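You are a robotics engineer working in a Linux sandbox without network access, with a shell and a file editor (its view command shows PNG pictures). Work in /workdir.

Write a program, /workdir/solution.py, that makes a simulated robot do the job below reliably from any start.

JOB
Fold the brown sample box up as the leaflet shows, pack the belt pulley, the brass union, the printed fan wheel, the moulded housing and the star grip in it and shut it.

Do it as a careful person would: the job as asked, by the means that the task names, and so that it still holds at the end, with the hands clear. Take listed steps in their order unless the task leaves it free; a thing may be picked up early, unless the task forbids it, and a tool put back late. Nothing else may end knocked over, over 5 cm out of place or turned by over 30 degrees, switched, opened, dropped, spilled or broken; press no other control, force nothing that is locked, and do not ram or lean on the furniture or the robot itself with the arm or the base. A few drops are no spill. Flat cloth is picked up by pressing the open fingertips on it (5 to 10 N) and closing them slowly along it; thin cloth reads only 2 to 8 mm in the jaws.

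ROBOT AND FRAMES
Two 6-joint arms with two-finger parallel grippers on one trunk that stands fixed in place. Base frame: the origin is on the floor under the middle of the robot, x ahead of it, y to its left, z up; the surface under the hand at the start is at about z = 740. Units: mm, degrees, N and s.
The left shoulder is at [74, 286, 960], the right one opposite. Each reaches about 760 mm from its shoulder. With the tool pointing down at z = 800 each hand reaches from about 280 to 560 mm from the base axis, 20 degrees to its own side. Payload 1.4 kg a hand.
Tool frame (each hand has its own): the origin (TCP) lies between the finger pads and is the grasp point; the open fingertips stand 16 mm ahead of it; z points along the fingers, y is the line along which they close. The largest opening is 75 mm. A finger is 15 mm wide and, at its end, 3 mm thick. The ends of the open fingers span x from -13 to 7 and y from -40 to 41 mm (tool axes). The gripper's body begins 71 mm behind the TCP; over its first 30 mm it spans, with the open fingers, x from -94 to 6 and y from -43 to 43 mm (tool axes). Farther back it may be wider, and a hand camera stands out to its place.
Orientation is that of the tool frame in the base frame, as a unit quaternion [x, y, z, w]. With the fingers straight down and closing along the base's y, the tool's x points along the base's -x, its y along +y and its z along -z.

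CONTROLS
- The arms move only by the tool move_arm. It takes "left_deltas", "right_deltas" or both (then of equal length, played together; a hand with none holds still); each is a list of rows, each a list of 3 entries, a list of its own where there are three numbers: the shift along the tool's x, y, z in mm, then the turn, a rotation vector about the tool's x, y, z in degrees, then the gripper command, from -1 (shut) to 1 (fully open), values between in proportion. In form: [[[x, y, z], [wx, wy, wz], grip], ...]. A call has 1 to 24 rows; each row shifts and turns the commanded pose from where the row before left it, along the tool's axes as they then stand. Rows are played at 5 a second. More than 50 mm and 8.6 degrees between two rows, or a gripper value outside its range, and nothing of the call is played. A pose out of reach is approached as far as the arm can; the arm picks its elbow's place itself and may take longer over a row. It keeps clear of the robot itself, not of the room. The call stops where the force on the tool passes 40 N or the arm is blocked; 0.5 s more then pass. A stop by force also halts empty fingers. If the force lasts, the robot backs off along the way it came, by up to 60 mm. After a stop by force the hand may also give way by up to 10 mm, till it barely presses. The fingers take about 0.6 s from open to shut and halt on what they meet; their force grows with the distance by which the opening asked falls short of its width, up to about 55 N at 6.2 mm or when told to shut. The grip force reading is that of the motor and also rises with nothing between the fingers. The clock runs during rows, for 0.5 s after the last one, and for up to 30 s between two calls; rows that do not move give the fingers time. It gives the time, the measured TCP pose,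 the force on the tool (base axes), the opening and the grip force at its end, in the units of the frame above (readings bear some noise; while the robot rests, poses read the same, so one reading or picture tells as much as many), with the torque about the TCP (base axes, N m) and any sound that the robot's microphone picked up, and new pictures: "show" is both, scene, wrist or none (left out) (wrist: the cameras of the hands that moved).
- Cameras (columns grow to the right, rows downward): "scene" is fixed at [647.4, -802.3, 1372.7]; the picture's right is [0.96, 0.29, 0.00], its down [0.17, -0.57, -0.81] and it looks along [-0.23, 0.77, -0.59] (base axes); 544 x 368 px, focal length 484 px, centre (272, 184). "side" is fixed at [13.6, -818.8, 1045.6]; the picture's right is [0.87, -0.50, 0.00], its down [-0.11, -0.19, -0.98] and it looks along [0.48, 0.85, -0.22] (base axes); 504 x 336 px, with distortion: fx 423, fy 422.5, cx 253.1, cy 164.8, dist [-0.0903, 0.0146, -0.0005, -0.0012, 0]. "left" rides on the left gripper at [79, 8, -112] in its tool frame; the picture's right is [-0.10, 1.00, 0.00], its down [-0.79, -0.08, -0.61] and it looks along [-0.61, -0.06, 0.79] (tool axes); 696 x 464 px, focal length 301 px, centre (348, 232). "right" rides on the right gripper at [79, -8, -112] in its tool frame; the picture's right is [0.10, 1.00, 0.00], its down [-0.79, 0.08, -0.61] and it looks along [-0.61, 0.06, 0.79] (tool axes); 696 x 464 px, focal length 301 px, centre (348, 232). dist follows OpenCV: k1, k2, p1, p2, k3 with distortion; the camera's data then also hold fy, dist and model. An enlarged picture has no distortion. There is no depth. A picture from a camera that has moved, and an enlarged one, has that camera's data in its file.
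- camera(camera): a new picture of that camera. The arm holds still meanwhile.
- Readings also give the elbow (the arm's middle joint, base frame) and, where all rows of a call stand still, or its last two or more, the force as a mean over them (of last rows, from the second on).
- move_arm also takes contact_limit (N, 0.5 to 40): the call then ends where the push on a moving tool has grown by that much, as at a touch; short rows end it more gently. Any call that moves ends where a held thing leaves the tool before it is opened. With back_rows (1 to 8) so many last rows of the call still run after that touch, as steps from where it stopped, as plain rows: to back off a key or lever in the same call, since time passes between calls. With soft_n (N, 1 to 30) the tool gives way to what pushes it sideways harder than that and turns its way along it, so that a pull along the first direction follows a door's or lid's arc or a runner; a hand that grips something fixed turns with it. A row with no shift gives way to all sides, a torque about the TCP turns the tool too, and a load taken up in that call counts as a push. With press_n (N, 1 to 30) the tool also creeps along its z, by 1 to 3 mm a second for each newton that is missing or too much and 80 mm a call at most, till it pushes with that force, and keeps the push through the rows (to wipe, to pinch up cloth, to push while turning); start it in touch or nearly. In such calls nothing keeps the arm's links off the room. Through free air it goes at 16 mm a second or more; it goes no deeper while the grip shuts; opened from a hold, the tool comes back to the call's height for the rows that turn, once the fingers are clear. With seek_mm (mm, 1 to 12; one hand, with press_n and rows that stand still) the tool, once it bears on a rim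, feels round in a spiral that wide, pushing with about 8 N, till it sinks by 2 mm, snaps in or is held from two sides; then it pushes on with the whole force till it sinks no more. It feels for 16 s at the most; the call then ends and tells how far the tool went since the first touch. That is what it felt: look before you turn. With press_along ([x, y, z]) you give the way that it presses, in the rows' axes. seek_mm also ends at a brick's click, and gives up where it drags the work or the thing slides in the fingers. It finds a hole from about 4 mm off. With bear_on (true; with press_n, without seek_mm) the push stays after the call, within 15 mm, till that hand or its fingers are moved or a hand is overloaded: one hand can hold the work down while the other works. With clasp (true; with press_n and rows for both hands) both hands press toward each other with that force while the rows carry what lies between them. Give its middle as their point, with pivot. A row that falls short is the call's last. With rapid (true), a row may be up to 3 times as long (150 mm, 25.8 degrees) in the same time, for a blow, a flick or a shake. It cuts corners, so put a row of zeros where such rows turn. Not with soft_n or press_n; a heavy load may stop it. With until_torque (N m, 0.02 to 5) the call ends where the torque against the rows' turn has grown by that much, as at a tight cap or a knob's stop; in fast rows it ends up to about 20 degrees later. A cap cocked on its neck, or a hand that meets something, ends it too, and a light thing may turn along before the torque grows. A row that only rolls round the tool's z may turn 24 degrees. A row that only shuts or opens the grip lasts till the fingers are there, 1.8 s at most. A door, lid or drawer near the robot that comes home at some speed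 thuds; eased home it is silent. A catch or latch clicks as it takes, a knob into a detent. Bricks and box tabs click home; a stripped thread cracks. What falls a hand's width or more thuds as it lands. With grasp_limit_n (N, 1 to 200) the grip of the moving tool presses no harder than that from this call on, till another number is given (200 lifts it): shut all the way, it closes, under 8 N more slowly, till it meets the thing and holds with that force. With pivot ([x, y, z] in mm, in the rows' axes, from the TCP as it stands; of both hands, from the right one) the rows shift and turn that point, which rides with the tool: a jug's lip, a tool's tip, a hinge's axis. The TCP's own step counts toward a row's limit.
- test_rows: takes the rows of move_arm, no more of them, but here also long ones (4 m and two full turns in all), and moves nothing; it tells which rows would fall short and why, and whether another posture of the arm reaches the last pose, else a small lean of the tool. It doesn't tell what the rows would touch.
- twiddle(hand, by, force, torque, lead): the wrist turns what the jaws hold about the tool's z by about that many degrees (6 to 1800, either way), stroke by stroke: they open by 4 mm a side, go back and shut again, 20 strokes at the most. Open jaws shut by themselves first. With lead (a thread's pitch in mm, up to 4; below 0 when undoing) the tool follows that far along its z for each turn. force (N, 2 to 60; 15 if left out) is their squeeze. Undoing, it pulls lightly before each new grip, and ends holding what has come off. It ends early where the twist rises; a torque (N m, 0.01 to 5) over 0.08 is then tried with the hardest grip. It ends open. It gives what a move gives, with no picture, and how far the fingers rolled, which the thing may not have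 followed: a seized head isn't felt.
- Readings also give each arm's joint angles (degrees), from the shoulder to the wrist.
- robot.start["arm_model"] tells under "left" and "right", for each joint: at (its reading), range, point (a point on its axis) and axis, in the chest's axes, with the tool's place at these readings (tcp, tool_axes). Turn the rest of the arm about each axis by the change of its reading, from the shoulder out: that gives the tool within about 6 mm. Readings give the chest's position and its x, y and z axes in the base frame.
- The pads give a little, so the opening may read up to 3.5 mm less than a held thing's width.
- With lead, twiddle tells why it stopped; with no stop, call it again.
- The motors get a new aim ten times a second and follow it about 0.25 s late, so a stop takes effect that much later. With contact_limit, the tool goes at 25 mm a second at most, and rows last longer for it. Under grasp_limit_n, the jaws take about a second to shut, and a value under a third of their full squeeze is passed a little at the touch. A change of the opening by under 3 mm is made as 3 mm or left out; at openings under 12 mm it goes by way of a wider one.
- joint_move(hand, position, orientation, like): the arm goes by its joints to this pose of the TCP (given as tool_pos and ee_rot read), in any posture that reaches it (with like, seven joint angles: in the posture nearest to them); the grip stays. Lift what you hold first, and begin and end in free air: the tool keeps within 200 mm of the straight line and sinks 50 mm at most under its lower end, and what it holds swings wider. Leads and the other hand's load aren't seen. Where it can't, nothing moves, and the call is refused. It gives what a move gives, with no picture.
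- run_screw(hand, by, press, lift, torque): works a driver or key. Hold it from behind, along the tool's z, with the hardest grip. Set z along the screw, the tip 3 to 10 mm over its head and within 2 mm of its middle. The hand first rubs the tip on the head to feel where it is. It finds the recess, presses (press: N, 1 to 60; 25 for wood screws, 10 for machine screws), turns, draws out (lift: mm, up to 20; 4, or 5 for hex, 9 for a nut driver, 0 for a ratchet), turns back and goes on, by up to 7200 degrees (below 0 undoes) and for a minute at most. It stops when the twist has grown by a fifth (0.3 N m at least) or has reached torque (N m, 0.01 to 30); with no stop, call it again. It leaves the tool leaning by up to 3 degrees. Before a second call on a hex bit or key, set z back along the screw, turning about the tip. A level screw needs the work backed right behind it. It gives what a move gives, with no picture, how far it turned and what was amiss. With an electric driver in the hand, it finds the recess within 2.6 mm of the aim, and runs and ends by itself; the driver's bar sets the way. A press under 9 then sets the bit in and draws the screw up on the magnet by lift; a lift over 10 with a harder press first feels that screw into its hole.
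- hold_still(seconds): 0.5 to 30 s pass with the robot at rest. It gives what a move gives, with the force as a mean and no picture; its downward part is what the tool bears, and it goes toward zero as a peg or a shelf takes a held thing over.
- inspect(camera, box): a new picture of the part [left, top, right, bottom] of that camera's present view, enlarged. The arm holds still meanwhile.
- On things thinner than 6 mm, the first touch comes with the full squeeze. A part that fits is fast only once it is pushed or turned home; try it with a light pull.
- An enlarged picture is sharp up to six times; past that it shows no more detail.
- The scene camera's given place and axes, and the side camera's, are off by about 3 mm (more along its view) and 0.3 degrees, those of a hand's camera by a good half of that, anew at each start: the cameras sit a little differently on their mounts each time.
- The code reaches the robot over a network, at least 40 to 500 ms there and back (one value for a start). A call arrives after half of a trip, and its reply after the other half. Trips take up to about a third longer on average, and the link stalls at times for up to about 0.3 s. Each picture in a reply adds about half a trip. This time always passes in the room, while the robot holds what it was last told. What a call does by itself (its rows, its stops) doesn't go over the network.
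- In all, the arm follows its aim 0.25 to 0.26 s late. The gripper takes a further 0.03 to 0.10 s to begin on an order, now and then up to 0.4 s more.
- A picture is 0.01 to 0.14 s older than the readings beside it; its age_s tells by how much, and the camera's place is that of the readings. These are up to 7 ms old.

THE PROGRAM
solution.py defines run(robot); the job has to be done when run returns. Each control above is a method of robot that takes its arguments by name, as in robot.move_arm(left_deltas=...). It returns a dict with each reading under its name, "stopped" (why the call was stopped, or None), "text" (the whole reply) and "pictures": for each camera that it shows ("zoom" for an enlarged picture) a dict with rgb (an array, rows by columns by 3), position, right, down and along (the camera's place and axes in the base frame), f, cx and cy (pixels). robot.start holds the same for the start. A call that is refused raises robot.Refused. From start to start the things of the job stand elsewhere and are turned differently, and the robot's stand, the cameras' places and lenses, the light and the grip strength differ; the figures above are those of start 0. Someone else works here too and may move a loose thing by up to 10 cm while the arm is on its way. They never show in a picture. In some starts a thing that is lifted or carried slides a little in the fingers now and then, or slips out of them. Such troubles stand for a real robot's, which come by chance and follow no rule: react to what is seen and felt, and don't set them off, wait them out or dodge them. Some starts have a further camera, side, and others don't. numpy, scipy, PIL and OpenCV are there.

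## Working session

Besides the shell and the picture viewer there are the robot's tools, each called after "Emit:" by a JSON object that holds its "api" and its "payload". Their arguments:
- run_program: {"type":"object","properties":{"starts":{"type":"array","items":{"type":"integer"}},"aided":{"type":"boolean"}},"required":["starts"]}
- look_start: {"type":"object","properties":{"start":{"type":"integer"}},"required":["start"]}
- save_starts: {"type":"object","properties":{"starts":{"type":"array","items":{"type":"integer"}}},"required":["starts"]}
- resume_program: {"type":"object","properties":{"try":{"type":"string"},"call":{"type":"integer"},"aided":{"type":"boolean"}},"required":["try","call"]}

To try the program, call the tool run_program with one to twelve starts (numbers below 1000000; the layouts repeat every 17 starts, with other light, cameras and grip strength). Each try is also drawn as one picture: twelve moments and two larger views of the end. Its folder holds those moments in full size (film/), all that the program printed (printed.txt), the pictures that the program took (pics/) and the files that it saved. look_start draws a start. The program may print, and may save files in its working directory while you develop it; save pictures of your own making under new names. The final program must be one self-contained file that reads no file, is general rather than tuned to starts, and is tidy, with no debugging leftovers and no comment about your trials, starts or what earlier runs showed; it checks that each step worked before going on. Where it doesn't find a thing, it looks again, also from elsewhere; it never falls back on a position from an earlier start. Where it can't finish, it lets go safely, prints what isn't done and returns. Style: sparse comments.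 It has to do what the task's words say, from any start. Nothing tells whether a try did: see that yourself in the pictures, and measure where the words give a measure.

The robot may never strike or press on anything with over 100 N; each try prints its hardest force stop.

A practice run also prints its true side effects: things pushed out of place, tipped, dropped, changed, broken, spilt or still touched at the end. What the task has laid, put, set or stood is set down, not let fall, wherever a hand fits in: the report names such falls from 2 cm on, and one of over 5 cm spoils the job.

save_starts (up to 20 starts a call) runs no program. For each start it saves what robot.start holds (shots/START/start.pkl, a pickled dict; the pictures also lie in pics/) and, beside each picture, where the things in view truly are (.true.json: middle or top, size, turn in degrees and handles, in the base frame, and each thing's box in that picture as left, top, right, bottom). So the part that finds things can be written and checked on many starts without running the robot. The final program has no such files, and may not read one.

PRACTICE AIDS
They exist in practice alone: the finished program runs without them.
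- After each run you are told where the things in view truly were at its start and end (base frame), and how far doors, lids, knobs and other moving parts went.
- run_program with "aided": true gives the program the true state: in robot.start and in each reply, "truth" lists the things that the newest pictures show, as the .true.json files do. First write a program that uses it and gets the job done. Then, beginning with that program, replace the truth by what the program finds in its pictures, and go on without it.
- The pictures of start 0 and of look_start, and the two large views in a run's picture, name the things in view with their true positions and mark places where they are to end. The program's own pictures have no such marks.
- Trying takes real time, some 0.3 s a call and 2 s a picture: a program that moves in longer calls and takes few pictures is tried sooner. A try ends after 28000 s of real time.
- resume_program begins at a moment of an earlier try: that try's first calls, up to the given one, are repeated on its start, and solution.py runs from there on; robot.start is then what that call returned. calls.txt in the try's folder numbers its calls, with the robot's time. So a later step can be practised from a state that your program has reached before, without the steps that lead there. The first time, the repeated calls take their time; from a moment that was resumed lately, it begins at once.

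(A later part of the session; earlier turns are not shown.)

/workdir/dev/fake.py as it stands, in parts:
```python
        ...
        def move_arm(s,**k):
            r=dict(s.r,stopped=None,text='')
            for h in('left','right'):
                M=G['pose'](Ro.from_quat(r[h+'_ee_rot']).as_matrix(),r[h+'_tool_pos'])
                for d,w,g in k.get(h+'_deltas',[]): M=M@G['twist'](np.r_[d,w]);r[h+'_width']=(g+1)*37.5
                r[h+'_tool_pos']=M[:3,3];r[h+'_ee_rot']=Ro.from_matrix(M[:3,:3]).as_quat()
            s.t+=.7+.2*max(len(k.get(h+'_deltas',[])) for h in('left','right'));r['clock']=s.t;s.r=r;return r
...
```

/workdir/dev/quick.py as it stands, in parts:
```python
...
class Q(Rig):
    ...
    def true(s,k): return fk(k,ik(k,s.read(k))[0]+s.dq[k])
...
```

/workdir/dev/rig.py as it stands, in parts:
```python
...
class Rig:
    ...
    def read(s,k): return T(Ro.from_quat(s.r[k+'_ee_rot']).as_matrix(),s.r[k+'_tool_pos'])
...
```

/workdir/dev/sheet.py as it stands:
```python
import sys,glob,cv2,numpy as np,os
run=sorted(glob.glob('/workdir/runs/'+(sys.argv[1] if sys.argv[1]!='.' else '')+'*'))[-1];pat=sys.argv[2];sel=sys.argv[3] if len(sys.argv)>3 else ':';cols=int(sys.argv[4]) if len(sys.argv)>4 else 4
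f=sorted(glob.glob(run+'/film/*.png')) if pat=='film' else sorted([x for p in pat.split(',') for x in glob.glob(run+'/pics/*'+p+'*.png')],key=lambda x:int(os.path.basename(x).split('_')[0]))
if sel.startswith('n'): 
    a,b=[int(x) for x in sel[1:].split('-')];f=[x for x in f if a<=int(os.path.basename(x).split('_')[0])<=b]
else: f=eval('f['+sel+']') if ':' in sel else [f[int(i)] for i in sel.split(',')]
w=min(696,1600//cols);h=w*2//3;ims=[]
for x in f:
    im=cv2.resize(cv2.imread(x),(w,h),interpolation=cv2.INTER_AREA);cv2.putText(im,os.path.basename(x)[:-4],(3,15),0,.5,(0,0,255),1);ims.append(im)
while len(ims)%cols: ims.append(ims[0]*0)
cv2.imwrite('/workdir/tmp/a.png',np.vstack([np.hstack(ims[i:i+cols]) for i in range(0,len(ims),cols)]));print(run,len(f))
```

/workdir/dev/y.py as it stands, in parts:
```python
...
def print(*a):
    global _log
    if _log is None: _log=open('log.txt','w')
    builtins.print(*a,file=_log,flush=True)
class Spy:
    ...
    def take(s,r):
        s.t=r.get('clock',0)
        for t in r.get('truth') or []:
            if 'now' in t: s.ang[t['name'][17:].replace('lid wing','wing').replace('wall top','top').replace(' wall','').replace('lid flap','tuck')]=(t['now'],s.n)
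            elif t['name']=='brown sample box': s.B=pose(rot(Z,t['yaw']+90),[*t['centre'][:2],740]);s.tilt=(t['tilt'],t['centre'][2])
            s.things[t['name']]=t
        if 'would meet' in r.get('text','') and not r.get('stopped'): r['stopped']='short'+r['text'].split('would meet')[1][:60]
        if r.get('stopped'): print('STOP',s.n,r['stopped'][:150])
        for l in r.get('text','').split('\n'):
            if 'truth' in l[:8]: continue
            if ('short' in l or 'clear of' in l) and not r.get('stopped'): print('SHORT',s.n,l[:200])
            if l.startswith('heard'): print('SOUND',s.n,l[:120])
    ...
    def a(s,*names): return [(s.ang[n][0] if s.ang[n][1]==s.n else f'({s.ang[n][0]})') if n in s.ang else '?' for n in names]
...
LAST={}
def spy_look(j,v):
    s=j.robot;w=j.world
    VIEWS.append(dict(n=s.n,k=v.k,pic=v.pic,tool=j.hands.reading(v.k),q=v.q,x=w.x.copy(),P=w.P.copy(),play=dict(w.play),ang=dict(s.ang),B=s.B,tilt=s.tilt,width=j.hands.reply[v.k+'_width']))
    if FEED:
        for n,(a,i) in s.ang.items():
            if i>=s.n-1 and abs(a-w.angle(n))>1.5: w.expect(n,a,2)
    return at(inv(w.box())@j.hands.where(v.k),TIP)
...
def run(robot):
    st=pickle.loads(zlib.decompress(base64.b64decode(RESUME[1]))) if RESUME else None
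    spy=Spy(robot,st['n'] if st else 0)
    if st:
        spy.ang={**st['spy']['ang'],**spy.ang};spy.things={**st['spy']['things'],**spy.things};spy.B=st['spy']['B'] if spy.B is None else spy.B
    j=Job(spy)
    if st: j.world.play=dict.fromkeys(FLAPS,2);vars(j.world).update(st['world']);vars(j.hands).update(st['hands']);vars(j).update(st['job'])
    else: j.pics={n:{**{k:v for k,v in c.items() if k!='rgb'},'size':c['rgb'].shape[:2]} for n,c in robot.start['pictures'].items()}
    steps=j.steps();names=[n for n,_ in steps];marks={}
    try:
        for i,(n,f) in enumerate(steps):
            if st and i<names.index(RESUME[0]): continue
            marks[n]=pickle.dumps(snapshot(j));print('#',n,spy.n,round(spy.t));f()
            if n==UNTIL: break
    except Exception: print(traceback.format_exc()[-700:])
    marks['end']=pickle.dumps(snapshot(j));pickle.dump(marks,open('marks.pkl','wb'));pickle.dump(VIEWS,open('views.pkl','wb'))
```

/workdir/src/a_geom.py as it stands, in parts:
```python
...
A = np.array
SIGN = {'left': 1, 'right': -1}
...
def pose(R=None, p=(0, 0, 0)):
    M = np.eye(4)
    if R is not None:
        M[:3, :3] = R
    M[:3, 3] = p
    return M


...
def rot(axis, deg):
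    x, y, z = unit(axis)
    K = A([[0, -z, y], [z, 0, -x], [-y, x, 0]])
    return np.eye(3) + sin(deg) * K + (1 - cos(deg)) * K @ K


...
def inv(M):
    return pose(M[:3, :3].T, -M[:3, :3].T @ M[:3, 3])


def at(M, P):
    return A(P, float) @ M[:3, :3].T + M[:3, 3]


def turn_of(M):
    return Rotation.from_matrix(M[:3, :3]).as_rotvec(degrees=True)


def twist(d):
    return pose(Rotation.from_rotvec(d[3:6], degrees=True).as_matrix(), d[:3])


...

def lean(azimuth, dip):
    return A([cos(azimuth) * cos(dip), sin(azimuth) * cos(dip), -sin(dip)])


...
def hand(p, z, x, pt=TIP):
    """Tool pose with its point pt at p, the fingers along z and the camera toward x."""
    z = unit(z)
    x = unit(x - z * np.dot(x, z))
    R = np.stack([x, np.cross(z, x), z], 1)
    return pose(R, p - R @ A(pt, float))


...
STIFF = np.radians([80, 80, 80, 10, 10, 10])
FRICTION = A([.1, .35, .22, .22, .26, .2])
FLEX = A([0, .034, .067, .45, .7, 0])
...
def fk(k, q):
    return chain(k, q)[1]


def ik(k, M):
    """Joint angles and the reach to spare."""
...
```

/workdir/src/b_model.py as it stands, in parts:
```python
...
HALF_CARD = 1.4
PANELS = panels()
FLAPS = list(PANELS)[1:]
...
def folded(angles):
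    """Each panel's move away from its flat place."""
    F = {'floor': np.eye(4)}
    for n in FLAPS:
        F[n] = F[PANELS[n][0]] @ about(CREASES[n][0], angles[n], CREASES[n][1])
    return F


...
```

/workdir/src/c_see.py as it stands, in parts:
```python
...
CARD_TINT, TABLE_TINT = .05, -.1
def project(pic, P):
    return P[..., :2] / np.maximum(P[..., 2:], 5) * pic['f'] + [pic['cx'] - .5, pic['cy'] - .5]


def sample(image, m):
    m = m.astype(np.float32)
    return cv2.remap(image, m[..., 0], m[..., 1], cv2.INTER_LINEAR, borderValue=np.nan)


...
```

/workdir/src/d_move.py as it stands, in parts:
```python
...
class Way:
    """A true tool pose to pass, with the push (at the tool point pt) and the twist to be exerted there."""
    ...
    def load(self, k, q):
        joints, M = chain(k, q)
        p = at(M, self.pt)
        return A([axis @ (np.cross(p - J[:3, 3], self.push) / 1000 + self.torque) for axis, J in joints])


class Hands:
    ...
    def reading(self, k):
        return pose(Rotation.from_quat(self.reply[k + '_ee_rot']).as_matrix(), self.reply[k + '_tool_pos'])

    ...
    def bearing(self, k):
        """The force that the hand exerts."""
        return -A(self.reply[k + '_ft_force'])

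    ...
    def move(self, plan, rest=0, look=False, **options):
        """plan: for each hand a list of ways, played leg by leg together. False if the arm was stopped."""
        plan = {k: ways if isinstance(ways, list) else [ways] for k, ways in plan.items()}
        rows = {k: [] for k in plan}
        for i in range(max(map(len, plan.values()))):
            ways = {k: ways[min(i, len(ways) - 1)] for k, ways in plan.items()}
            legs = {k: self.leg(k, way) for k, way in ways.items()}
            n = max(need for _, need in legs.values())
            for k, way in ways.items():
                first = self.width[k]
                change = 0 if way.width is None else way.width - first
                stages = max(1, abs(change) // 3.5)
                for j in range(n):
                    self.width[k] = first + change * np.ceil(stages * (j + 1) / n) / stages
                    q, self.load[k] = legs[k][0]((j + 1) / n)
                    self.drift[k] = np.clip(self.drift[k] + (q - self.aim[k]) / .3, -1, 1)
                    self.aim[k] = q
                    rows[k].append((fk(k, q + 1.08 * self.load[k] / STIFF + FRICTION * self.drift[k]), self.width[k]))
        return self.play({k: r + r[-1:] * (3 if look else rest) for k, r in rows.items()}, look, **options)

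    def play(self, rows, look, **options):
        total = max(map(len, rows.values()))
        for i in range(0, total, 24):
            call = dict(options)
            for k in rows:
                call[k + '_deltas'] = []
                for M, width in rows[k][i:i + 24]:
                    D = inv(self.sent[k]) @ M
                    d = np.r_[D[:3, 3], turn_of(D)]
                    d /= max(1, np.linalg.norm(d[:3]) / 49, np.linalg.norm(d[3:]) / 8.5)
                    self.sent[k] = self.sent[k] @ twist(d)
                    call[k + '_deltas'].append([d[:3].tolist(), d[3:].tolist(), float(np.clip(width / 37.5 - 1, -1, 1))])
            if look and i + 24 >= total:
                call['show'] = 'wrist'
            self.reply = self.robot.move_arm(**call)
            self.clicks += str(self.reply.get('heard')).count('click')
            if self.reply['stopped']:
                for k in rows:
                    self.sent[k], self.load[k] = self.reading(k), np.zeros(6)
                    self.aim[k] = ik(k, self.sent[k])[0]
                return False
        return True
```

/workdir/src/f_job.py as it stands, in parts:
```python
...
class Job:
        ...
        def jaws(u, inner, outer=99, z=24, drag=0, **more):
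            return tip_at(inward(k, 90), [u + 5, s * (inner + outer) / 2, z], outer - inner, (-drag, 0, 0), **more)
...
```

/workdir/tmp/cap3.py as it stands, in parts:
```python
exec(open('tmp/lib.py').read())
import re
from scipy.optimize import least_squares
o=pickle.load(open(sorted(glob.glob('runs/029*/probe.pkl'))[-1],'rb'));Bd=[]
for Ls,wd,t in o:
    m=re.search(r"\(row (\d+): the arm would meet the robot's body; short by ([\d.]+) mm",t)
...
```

Emit:
{"api": "resume_program", "payload": {"try": "048_start13", "call": 169, "aided": true}}

```text
start 13: the program ran to its end; ended at 496 s after 21 calls; force stops 0; side effects: none; picture: runs/051_start13/film.png
truly, at the start (base frame, mm): brown sample box middle [404.0, -59.0, 741.0], turned -89.0 degrees; belt pulley middle [320.0, 217.0, 748.0], turned -58.0 degrees; brown sample box inside top [406.0, -59.0, 743.0], turned -89.0 degrees; brass union middle [452.0, 261.0, 749.0], turned -21.0 degrees; printed fan wheel middle [285.0, -249.0, 749.0], turned -98.0 degrees; moulded housing middle [430.0, -262.0, 748.0], turned 105.0 degrees; star grip middle [356.0, -331.0, 749.0], turned -88.0 degrees; brown sample box right front ear middle [313.0, -175.0, 741.0], turned to -0.0 degrees (shut 90.0, open 0.0); brown sample box right side middle [407.0, -173.0, 741.0], turned to 0.0 degrees (shut 90.0, open 0.0); brown sample box left front ear middle [307.0, 53.0, 741.0], turned to -0.0 degrees (shut 90.0, open 0.0); brown sample box front wall middle [312.0, -61.0, 741.0], turned to -0.0 degrees (shut 90.0, open 0.0); brown sample box wall top middle [286.0, -62.0, 741.0], turned to -0.0 degrees (shut 90.0, open 0.0); brown sample box inner wall middle [261.0, -62.0, 741.0], turned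 to 0.0 degrees (shut 90.0, open 0.0); brown sample box right back ear middle [498.0, -170.0, 741.0], turned to 0.0 degrees (shut 90.0, open 0.0); brown sample box left side middle [401.0, 55.0, 741.0], turned to 0.0 degrees (shut 90.0, open 0.0); brown sample box back wall middle [496.0, -56.0, 741.0], turned to -0.0 degrees (shut 90.0, open 0.0)
truly, at the end (base frame, mm): brown sample box middle [339.0, 0.0, 741.0], turned -92.0 degrees; belt pulley middle [320.0, 217.0, 748.0], turned -58.0 degrees; brown sample box inside top [341.0, 0.0, 743.0], turned -92.0 degrees; brass union middle [452.0, 261.0, 749.0], turned -21.0 degrees; printed fan wheel middle [285.0, -249.0, 749.0], turned -98.0 degrees; moulded housing middle [430.0, -262.0, 748.0], turned 105.0 degrees; star grip middle [356.0, -331.0, 749.0], turned -88.0 degrees; brown sample box wall top middle [273.0, 3.0, 787.0], turned to 84.6 degrees (shut 90.0, open 0.0); brown sample box lid middle [346.0, 0.0, 785.0], turned to 93.8 degrees (shut 90.0, open 0.0); brown sample box lid flap middle [281.0, 2.0, 766.0], turned to 85.8 degrees (shut 90.0, open 0.0); brown sample box inner wall middle [277.0, 2.0, 765.0], turned to 94.6 degrees (shut 90.0, open 0.0); brown sample box front wall middle [270.0, 3.0, 764.0], turned to 89.4 degrees (shut 90.0, open 0.0); brown sample box left side middle [343.0, 91.0, 764.0], turned to 91.1 degrees (shut 90.0, open 0.0); brown sample box left lid wing middle [347.0, 83.0, 769.0], turned to 102.9 degrees (shut 90.0, open 0.0); brown sample box right front ear middle [271.0, -60.0, 764.0], turned to 89.6 degrees (shut 90.0, open 0.0); brown sample box right lid wing middle [340.0, -85.0, 768.0], turned to 97.9 degrees (shut 90.0, open 0.0)
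truly, parts that move: brown sample box right front ear turns from 90 (shut) to 0 (open) degrees: -0 at the start, -0 to 89.6 on the way, 89.6 at the end; brown sample box right side turns from 90 (shut) to 0 (open) degrees: 0 at the start, 0 to 89.9 on the way, 89.8 at the end; brown sample box left front ear turns from 90 (shut) to 0 (open) degrees: -0 at the start, -0 to -0 on the way, -0 at the end; brown sample box front wall turns from 90 (shut) to 0 (open) degrees: -0 at the start, -0 to 89.4 on the way, 89.4 at the end; brown sample box wall top turns from 90 (shut) to 0 (open) degrees: -0 at the start, -0 to 84.6 on the way, 84.6 at the end; brown sample box inner wall turns from 90 (shut) to 0 (open) degrees: 0 at the start, 0 to 94.9 on the way, 94.6 at the end; brown sample box right back ear turns from 90 (shut) to 0 (open) degrees: 0 at the start, 0 to 90 on the way, 90 at the end; brown sample box left side turns from 90 (shut) to 0 (open) degrees: 0 at the start, 0 to 91.2 on the way, 91.1 at the end
```

```bash
cd /workdir && dev/lg | cut -c1-200| grep -v "CLASH 1[3-6].*box"; python3 dev/sheet.py . zoom -8: 4
```

```text
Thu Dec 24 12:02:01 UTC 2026
== runs/051_start13
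# shut 169 448
172 astride | -32 89 49 | F -0 0 -15 w 0 | dB 5 -4 -0 0 | 37.7 1.5 67.3 (100.9) 97.9
173 upright | -32 88 49 | F -1 -1 -14 w 0 | dB 4 -5 -1 0 | (37.7) 21.3 67.3 100.8 97.9
175 l64 | -32 87 49 | F -1 -1 -15 w 0 | dB 4 -5 -1 0 | (37.7) 64.4 67.1 100.8 (97.9)
178 push 0.4 -51 53 61 22 51 76 | -15 56 70 | F 3 1 -4 w 75 | dB 4 -5 -1 0 | 88.1 64.2 103.2 100.8 (97.9)
180 down -58 55 45 16 54 60 | -21 58 54 | F -0 0 -8 w 75 | dB 4 -5 -1 0 | 89.4 81.9 103.4 100.8 (97.9)
182 forth -57 55 45 16 53 60 | -21 58 54 | F -4 0 -2 w 75 | dB 3 -5 -1 0 | 89.5 82.2 103.3 100.8 (97.9)
184 off -73 58 60 2 55 59 | -36 60 61 | F -4 -1 -2 w 75 | dB 3 -5 -1 0 | 90.6 83.5 95.1 105.0 (97.9)
186 up | -46 60 81 | F -1 -0 1 w 75 | dB -1 -6 -0 0 | (90.6) 84.9 91.3 103.4 (97.9)
188 pressed | -53 2 51 | F -0 -1 -13 w 26 | dB -1 -6 -0 0 | (90.6) 93.8 85.8 102.9 97.9
190 free | -49 4 108 | F 2 1 3 w 26 | dB -1 -6 -0 0 | (90.6) 93.8 85.8 102.9 97.9
/workdir/runs/051_start13 8
```

View /workdir/tmp/a.png

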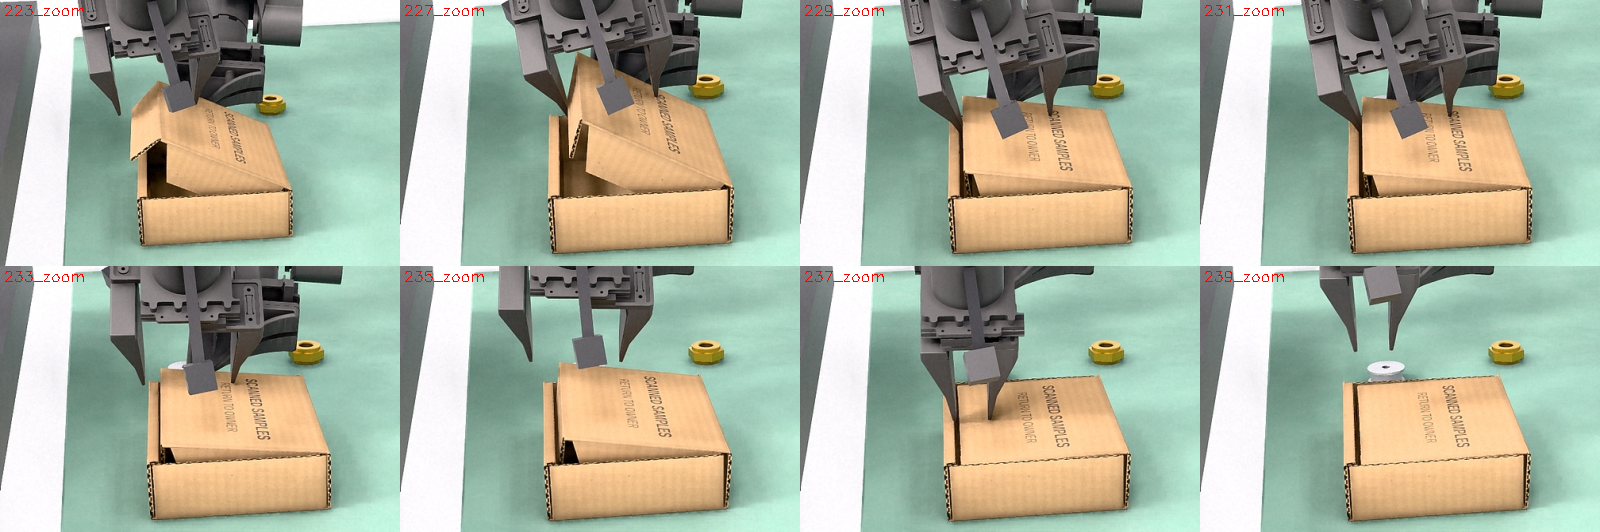

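```bash
cd /workdir
python3 - <<'E'
import pickle
st=pickle.load(open('shots/13/start.pkl','rb'))
for k in ('left','right'):
    m=st['arm_model'][k]
    js=m['joints'] if 'joints' in m else m
    print(k,[(j['at'],j['range']) for j in js] if isinstance(js,list) else js)
print([k for k in st]); print(st['left_joint angles'])
E
grep -h -E "^(SHORT)" runs/*/log.txt | cut -c1-220 | head -12; cat tmp/lib.py | head -40
```

```text
left {'at': [44.13, 17.47, 0.0, 80.98, 81.16, 90.19, 44.11], 'range': [[-148.0, 173.0], [-88.0, 118.0], [0.0, 0.0], [2.0, 175.0], [-88.0, 88.0], [2.0, 178.0], [-118.0, 118.0]], 'point': [[60.0, 300.0, -40.9], [74.3, 286.1, 0.0], [74.3, 286.1, 0.0], [131.2, 230.9, 251.8], [311.5, 56.0, 275.2], [340.2, 28.2, 201.4], [312.1, 55.6, 165.9]], 'axis': [[0.0, 0.0, -1.0], [0.6962, 0.7178, 0.0], [0.0, 0.0, 0.0], [0.6962, 0.7178, 0.0], [0.6962, 0.7178, 0.0], [0.7178, -0.6962, 0.0068], [-0.0072, 0.0024, 1.0]], 'slides': [False, False, False, False, False, False, False], 'tcp': [269.1, 55.3, 34.5], 'tool_axes': [[-1.0, 0.0002, -0.0072], [0.0002, 1.0, -0.0024], [0.0072, -0.0024, -1.0]]}
right {'at': [15.98, 13.42, 0.0, 95.56, 70.77, 89.55, 15.96], 'range': [[-148.0, 173.0], [-88.0, 118.0], [0.0, 0.0], [2.0, 175.0], [-88.0, 88.0], [2.0, 178.0], [-118.0, 118.0]], 'point': [[60.0, -300.0, -40.9], [79.2, -294.5, 0.0], [79.2, -294.5, 0.0], [138.1, -277.6, 256.8], [379.6, -208.5, 233.8], [417.9, -197.5, 160.0], [380.0, -208.1, 124.5]], 'axis': [[0.0, 0.0, 1.0], [-0.2752, 0.9614, 0.0], [0.0, 0.0, 0.0], [-0.2752, 0.9614, 0.0], [-0.2752, 0.9614, 0.0], [-0.9614, -0.2752, -0.0043], [0.002, 0.0087, -1.0]], 'slides': [False, False, False, False, False, False, False], 'tcp': [336.3, -207.0, -6.6], 'tool_axes': [[-1.0, -0.0003, -0.002], [-0.0003, 1.0, 0.0087], [0.002, 0.0087,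 -1.0]]}
['stopped', 'text', 'clock', 'left_tool_pos', 'left_ee_rot', 'left_ft_force', 'left_ft_torque', 'left_width', 'left_grip_force', 'left_joint angles', 'left_elbow', 'right_tool_pos', 'right_ee_rot', 'right_ft_force', 'right_ft_torque', 'right_width', 'right_grip_force', 'right_joint angles', 'right_elbow', 'chest position', 'chest axes', 'pictures', 'arm_model']
[44.1, 17.5, 0.0, 81.0, 81.2, 90.2, 44.1]
SHORT 45 left hand out of reach, approached as far as the arm can: row 5 (row 5: the arm would meet the robot's body; short by 5.0 mm and 0.0 degrees)
SHORT 45 left hand out of reach, approached as far as the arm can: row 6 (row 6: the arm would meet the robot's body; short by 9.0 mm and 0.0 degrees)
SHORT 59 right hand out of reach, approached as far as the arm can: row 11 (row 11: the arm would meet the robot's body; short by 9.0 mm and 0.0 degrees)
SHORT 59 right hand out of reach, approached as far as the arm can: row 10 (row 10: the arm would meet the robot's body; short by 15.0 mm and 0.0 degrees)
SHORT 29 left hand out of reach, approached as far as the arm can: row 16 (row 16: joint 4 at its end (1 is at the shoulder); short by 3.0 mm and 1.0 degrees)
SHORT 45 left hand out of reach, approached as far as the arm can: row 6 (row 6: the arm would meet the robot's body; short by 12.0 mm and 0.0 degrees)
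SHORT 56 right hand out of reach, approached as far as the arm can: row 6 (row 6: the arm would meet the robot's body; short by 3.0 mm and 0.0 degrees)
SHORT 29 left hand out of reach, approached as far as the arm can: row 16 (row 16: joint 4 at its end (1 is at the shoulder); short by 9.0 mm and 2.0 degrees)
SHORT 45 left hand out of reach, approached as far as the arm can: row 5 (row 5: the arm would meet the robot's body; short by 13.0 mm and 0.0 degrees)
SHORT 81 left hand out of reach, approached as far as the arm can: row 4 (row 4: the arm would meet the other arm; short by 8.0 mm and 3.0 degrees)
SHORT 82 right hand out of reach, approached as far as the arm can: row 1 (row 1: the arm would meet the other arm; short by 6.0 mm and 0.0 degrees)
SHORT 76 left hand out of reach, approached as far as the arm can: row 14 (row 14: the arm would meet the other arm; short by 4.0 mm and 3.0 degrees)
import pickle,time,glob,json,sys
exec(''.join(open(f).read() for f in sorted(glob.glob('/workdir/src/[abc]*.py'))))
np.set_printoptions(precision=1,suppress=True,linewidth=200)
def draw(W,v,col=(0,0,255),im=None,sc=1):
    if im is None: im=cv2.resize(v.pic['rgb'][...,::-1],None,fx=sc,fy=sc,interpolation=cv2.INTER_CUBIC)
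    m,n,px,J,fl=W.outline(v,W.x)
    for a,b in zip((m+.5)*sc-.5,n): cv2.line(im,tuple(np.round(a).astype(int)),tuple(np.round(a+b*3).astype(int)),col,1)
    return im
def sheet(ims,c):
    while len(ims)%c: ims.append(ims[0]*0)
    cv2.imwrite('/workdir/tmp/a.png',np.vstack([np.hstack(ims[i:i+c]) for i in range(0,len(ims),c)]))
```

Emit:
{"api": "save_starts", "payload": {"starts": [117,218,319,420,521,622]}}

```text
shots/117: start.pkl, pics/000_scene.true.json, pics/000_right.true.json, pics/000_left.true.json, pics/000_side.true.json
shots/218: start.pkl, pics/000_scene.true.json, pics/000_right.true.json, pics/000_left.true.json, pics/000_side.true.json
shots/319: start.pkl, pics/000_scene.true.json, pics/000_right.true.json, pics/000_left.true.json, pics/000_side.true.json
shots/420: start.pkl, pics/000_scene.true.json, pics/000_right.true.json, pics/000_left.true.json, pics/000_side.true.json
shots/521: start.pkl, pics/000_scene.true.json, pics/000_right.true.json, pics/000_left.true.json, pics/000_side.true.json
shots/622: start.pkl, pics/000_scene.true.json, pics/000_right.true.json, pics/000_left.true.json, pics/000_side.true.json
```

```bash
cd /workdir && python3 - <<'E'
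import cv2,numpy as np
ims=[cv2.imread(f'shots/{n}/pics/000_scene.png') for n in (117,218,319,420,521,622,5,14,11)]
ims=[cv2.resize(i,(544,368)) for i in ims]
cv2.imwrite('tmp/a.png',np.vstack([np.hstack(ims[i:i+3]) for i in (0,3,6)]))
E
```

```text
(no output)
```

View /workdir/tmp/a.png

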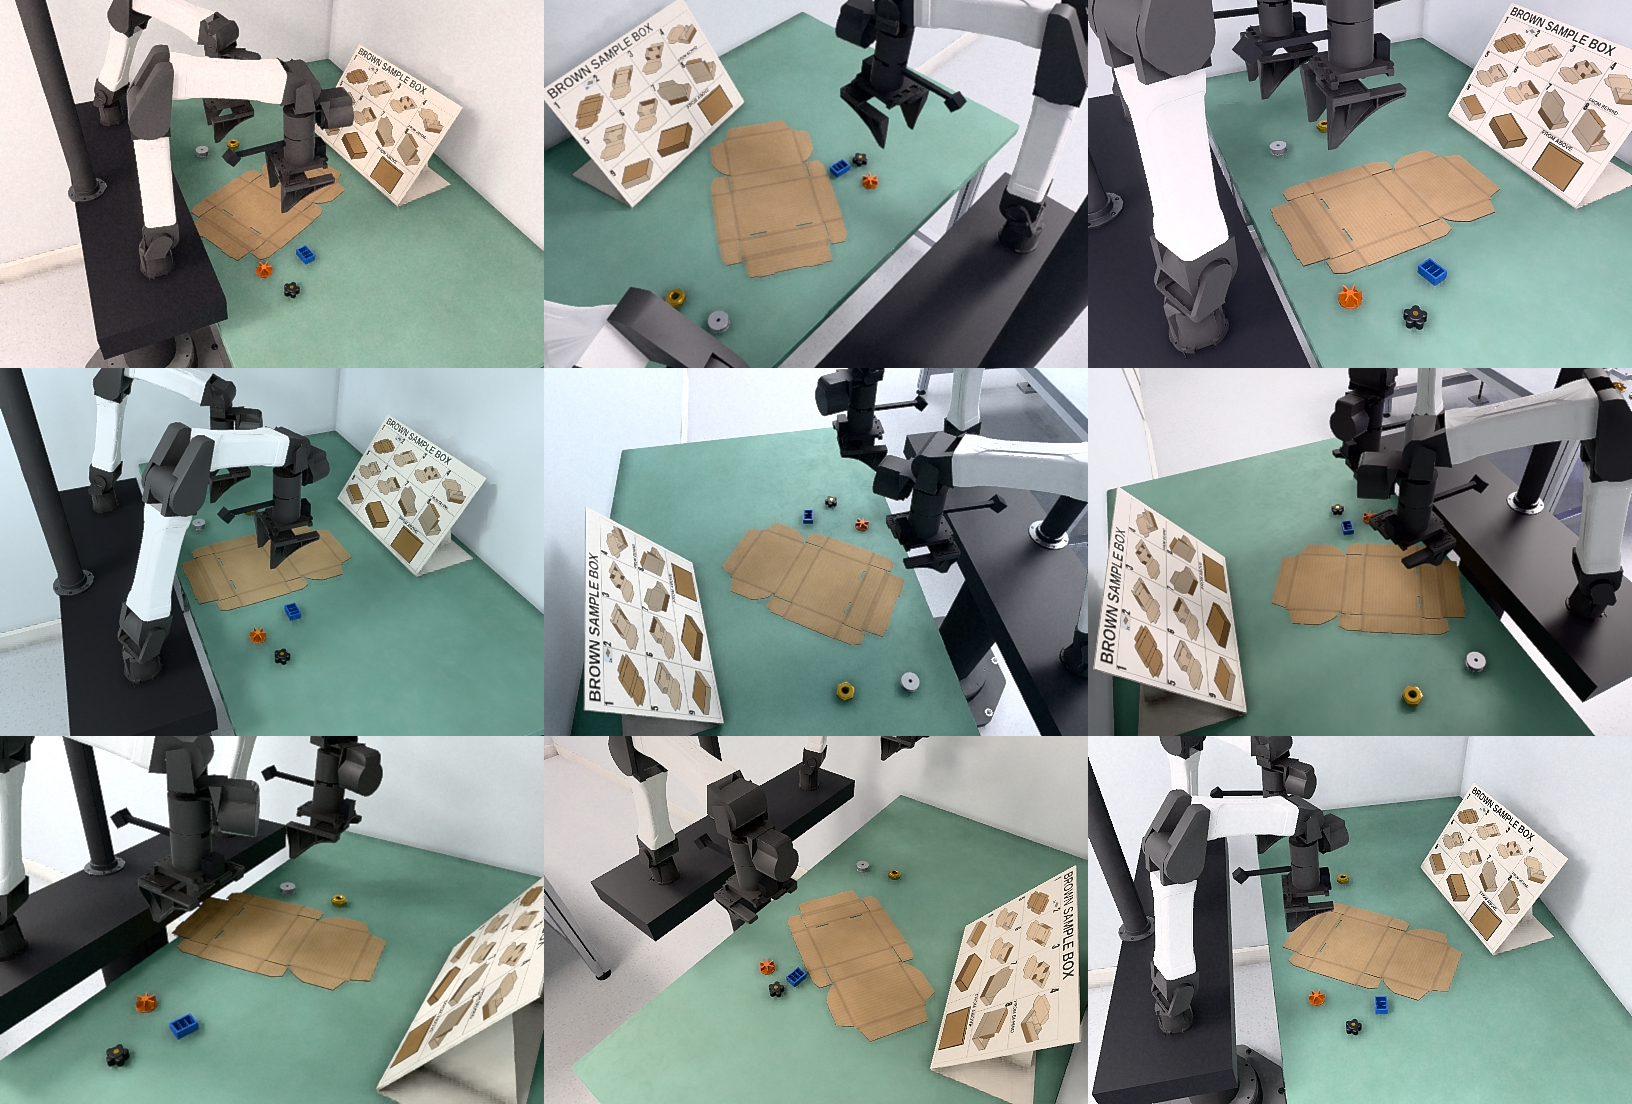

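```bash
cd /workdir && python3 - <<'E'
s=open('src/d_move.py').read()
a=s.index("    def play(self")
s=s[:a]+'''    def commanded(self, k):
        """The commanded pose as the motors' effort gives it away."""
        q = ik(k, self.reading(k))[0]
        effort = Way(None, push=self.bearing(k), pt=np.zeros(3), torque=-A(self.reply[k + '_ft_torque']))
        return fk(k, q + effort.load(k, q) / STIFF)

    def send(self, rows, **options):
        for k in rows:
            options[k + '_deltas'] = []
            for M, width in rows[k]:
                D = inv(self.sent[k]) @ M
                d = np.r_[D[:3, 3], turn_of(D)]
                d /= max(1, np.linalg.norm(d[:3]) / 49, np.linalg.norm(d[3:]) / 8.5)
                self.sent[k] = self.sent[k] @ twist(d)
                options[k + '_deltas'].append([d[:3].tolist(), d[3:].tolist(), float(np.clip(width / 37.5 - 1, -1, 1))])
        self.reply = self.robot.move_arm(**options)
        self.clicks += str(self.reply.get('heard')).count('click')
        spy_sent(self)  #D

    def play(self, rows, look, carrying=False):
        """Plays the rows, taking up the thread again where the controller has cut in."""
        done, total, patience = 0, max(map(len, rows.values())), 4
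        while done < total:
            last = done + 24 >= total
            self.send({k: r[done:done + 24] for k, r in rows.items()}, **({'show': 'wrist'} if look and last else {}))
            stop = self.reply['stopped']
            if stop:
                for k in SIGN:
                    if k in rows or apart(self.commanded(k), self.reading(k)) < apart(self.commanded(k), self.sent[k]) - 5:
                        self.sent[k] = self.reading(k)
                patience -= 1
                if carrying or 'left the tool' not in stop or patience < 0:
                    for k in rows:
                        self.aim[k], self.load[k] = ik(k, self.sent[k])[0], np.zeros(6)
                    return False
                done = min(done + int(re.search(r'row (\\d+)', stop)[1]) - 1, max(0, total - 3))
                continue
            done += 24
            for k in rows:
                if re.search(k + ' hand out of reach', self.reply['text']):
                    self.sent[k] = self.commanded(k)
                    if last and patience > 3:
                        rows, done, total, patience = {k: r[-1:] * 4 for k, r in rows.items()}, 0, 4, 3
        return True
'''
s=s.replace("""                    rows[k].append((fk(k, q + 1.08 * self.load[k] / STIFF + FRICTION * self.drift[k]), self.width[k]))""",
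"""                    q = q + 1.08 * self.load[k] / STIFF + FRICTION * self.drift[k]
                    rows[k].append((fk(k, np.clip(q, *LIMITS)), self.width[k]))""")
open('src/d_move.py','w').write(s)
s=open('src/a_geom.py').read()
s=s.replace("import cv2\n","import re\n\nimport cv2\n")
s=s.replace("FRICTION = A(","LIMITS = A([[-145, -86, 19, -87.5, 2.5, -117.5], [170, 116, 173, 87.5, 177.5, 117.5]])\nFRICTION = A(")
s=s.replace('''def lean(azimuth''','''def apart(M0, M1):
    return np.linalg.norm(M1[:3, 3] - M0[:3, 3])


def lean(azimuth''')
open('src/a_geom.py','w').write(s)
s=open('dev/y.py').read()
s=s.replace("        if 'would meet' in r.get('text','') and not r.get('stopped'): r['stopped']='short'+r['text'].split('would meet')[1][:60]\n","")
s=s.replace("def spy_look(j,v):",'''SYNC=[]
def spy_sent(h):
    if not DRY: SYNC.append([apart(h.commanded(k),h.sent[k]) for k in SIGN]+[h.robot.n])
def spy_look(j,v):''')
s=s.replace("    marks['end']=","    if SYNC: S=A(SYNC);print('sync median',np.median(S[:,:2],0),'90%',np.percentile(S[:,:2],90,axis=0),'last',np.median(S[-8:,:2],0))\n    marks['end']=")
open('dev/y.py','w').write(s)
E
cat >> src/c_see.py <<'E'


def table_in(rgb):
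    """Which pixels show the green table."""
    light = rgb.mean(2) + 10
    green, tint = (rgb[..., 1] - rgb[..., ::2].mean(2)) / light, (rgb[..., 0] - rgb[..., 1]) / light
    sure = (green > .1) & (tint < -.15)
    return (green > .45 * (np.median(green[sure]) if sure.any() else .25)) & (tint < -.06)


def camera_pose(pic):
    return hand(pic['position'], pic['along'], pic['right'], (0, 0, 0))


def search_box(shots, angles, guess, mm, deg):
    """The box's pose near the guess that best covers the card in the (picture, camera pose) pairs, and how well."""
    F, P = folded(angles), []
    for name, (_, rim) in PANELS.items():
        grid = np.mgrid[-170:290:17, -136:140:17].reshape(2, -1).T.astype(float)
        inside = [p for p in grid if cv2.pointPolygonTest(rim[:, :2].astype(np.float32), tuple(p), False) > 0]
        P += [at(F[name], [*p, HALF_CARD]) for p in inside]
    maps = []
    for pic, C in shots:
        rgb = cv2.GaussianBlur(pic['rgb'].astype(np.float32), (0, 0), .8)
        light = rgb.mean(2) + 10
        card = (rgb[..., 0] - rgb[..., 1] > CARD_TINT * light) & (rgb[..., 1] - rgb[..., 2] > .1 * light)
        maps.append((card - table_in(rgb).astype(np.float32), pic, inv(C)))
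    for count in (13, 4, 4):
        shifts = np.stack(np.meshgrid(*[np.linspace(-mm, mm, 2 * count + 1)] * 2, [0]), -1).reshape(-1, 1, 3)
        best = -np.inf, guess
        for turn in np.linspace(-deg, deg, count + 1 + count % 2):
            B = guess @ pose(rot(Z, turn))
            Q = at(B, P) + shifts
            score = sum(np.nan_to_num(sample(kind, project(pic, at(C, Q)))).mean(1) for kind, pic, C in maps)
            best = max(best, (score.max(), pose(None, shifts[score.argmax(), 0]) @ B), key=lambda pair: pair[0])
        guess, mm, deg = best[1], 1.5 * mm / count, 2.5 * deg / count
    return guess, best[0]


def footprint(pic, C, pixels, heights):
    """The outline that a thing showing these pixels can have at both heights."""
    rays = np.c_[(pixels + .5 - [pic['cx'], pic['cy']]) / pic['f'], np.ones(len(pixels))] @ C[:3, :3].T
    if rays[:, 2].max() > -.3:
        return None
    cuts = [cv2.convexHull((C[:2, 3] + rays[:, :2] * (z - C[2, 3]) / rays[:, 2:]).astype(np.float32)) for z in heights]
    area, shared = cv2.intersectConvexConvex(*cuts)
    return shared[:, 0] if area > 250 else None


def find_parts(pic, C, table, hidden=None):
    """Outlines, in the base frame, of the small things that stand free on the table."""
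    other = ~table_in(cv2.GaussianBlur(pic['rgb'].astype(np.float32), (0, 0), .8))
    if hidden is not None:
        other &= ~hidden
    other = cv2.morphologyEx(other.astype(np.uint8), cv2.MORPH_OPEN, np.ones((3, 3), np.uint8))
    outlines = []
    for contour in cv2.findContours(other, cv2.RETR_EXTERNAL, cv2.CHAIN_APPROX_SIMPLE)[0]:
        pixels = contour[:, 0]
        if pixels.min() > 1 and (pixels.max(0) < A(other.shape[::-1]) - 2).all():
            outline = footprint(pic, C, pixels, (table + 2, table + 16))
            if outline is not None and 14 < min(cv2.minAreaRect(outline)[1]) and max(cv2.minAreaRect(outline)[1]) < 56:
                outlines.append(outline)
    return outlines
E
cat > tmp/v2.py <<'E'
exec(open('/workdir/tmp/lib.py').read())
import os
for n in sorted(int(d) for d in os.listdir('/workdir/shots')):
    st=pickle.load(open(f'/workdir/shots/{n}/start.pkl','rb'));tr={t['name']:t for f in glob.glob(f'/workdir/shots/{n}/pics/*.true.json') for t in json.load(open(f))['things']}
    b=tr['brown sample box'];t=time.time()
    shots=[(st['pictures'][c],camera_pose(st['pictures'][c])) for c in ('scene',)]
    B,sc=search_box(shots,dict.fromkeys(FLAPS,0),pose(None,(400,0,740)),260,60)
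    P=A([t['centre'][:2] for k,t in tr.items() if 'box' not in k and 'centre' in t]);out=[]
    for c in ('scene','left','right'):
        pic=st['pictures'][c];o=find_parts(pic,camera_pose(pic),740)
        out.append([int(np.linalg.norm(P-A(cv2.minAreaRect(x)[0]),axis=1).min()) for x in o])
    print(n,(B[:2,3]-b['centre'][:2]).round(),round(turn_of(B)[2]-b['yaw']-90,1),round(sc,2),round(time.time()-t,1),out)
E
python3 tmp/v2.py
```

```text
0 [-4.  1.] -1.5 0.93 0.3 [[5, 1, 1, 8, 4], [31, 28], [25, 10, 20, 7, 9]]
1 [-8.  2.] -0.0 0.94 0.3 [[5, 5, 4, 9], [28, 33, 15, 12, 26], [17, 13, 14]]
2 [-6. -2.] -1.3 0.88 0.3 [[7, 8, 11, 11], [27, 18], [5, 5]]
3 [-2. -4.] 0.9 0.63 0.3 [[5, 4], [5, 15, 1], [15, 8, 6, 7]]
4 [5. 8.] -0.8 0.94 0.3 [[8, 4, 6, 8], [39, 21, 15, 33], [14, 7, 4]]
5 [-10.   8.] -1.4 0.96 0.3 [[6, 3, 14, 16], [26], [18, 17, 19]]
6 [-8.  0.] 1.4 0.98 0.3 [[6, 6, 5, 7, 5], [4], [13, 16, 14]]
7 [-5. 18.] 0.7 0.78 0.3 [[11, 9, 12, 20], [61, 32, 33], [10, 14]]
8 [3. 5.] -1.6 0.95 0.3 [[4, 2, 3, 4, 9], [35, 3, 32, 7], [11, 10, 12]]
9 [2. 0.] 1.3 0.86 0.3 [[5, 7, 4], [11, 6, 8], [14, 15, 10]]
10 [2. 9.] 1.3 0.92 0.3 [[8, 5, 8], [30, 38, 29], [24, 28]]
11 [-11.  -3.] 0.7 0.93 0.3 [[9, 11, 13, 12], [93, 58, 36], [18, 15, 6]]
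12 [4. 1.] 1.6 0.96 0.3 [[4, 4, 4, 1], [21, 22, 13, 15], [3, 3, 4, 3]]
13 [-4.  4.] -1.0 0.93 0.3 [[4, 4, 2, 5, 2], [28, 17, 35, 22, 17], [2, 5, 1]]
14 [ 1. -0.] 1.3 0.93 0.3 [[5, 10, 5, 8], [16, 18], [7, 9]]
15 [-5. -1.] -0.3 0.85 0.3 [[3, 4, 3], [14, 34, 23, 30], [16, 4, 14]]
16 [-8.  8.] 0.1 0.99 0.3 [[8, 7, 4, 19], [13], [46, 6, 17, 1]]
117 [-12.  -1.] -0.3 0.74 0.3 [[9, 10], [11, 35, 21, 31], [24, 11, 22]]
218 [-9. -3.] 1.3 0.93 0.2 [[5, 8, 6, 7], [17], [46, 11, 6, 42]]
319 [1. 6.] -1.0 0.97 0.2 [[6, 2, 6, 6], [30, 40, 24, 12], [18, 7, 16, 2]]
420 [-1.  6.] -2.0 0.79 0.2 [[3, 1, 1, 74], [20, 14, 12], [3, 4, 2]]
521 [-5. -2.] 0.7 0.93 0.2 [[5, 5, 4, 7, 6], [90, 92, 55, 40], [21, 6, 8, 3]]
622 [-1.  1.] 1.3 0.9 0.2 [[1, 3, 4], [26, 39, 24], [64, 32, 37]]
```

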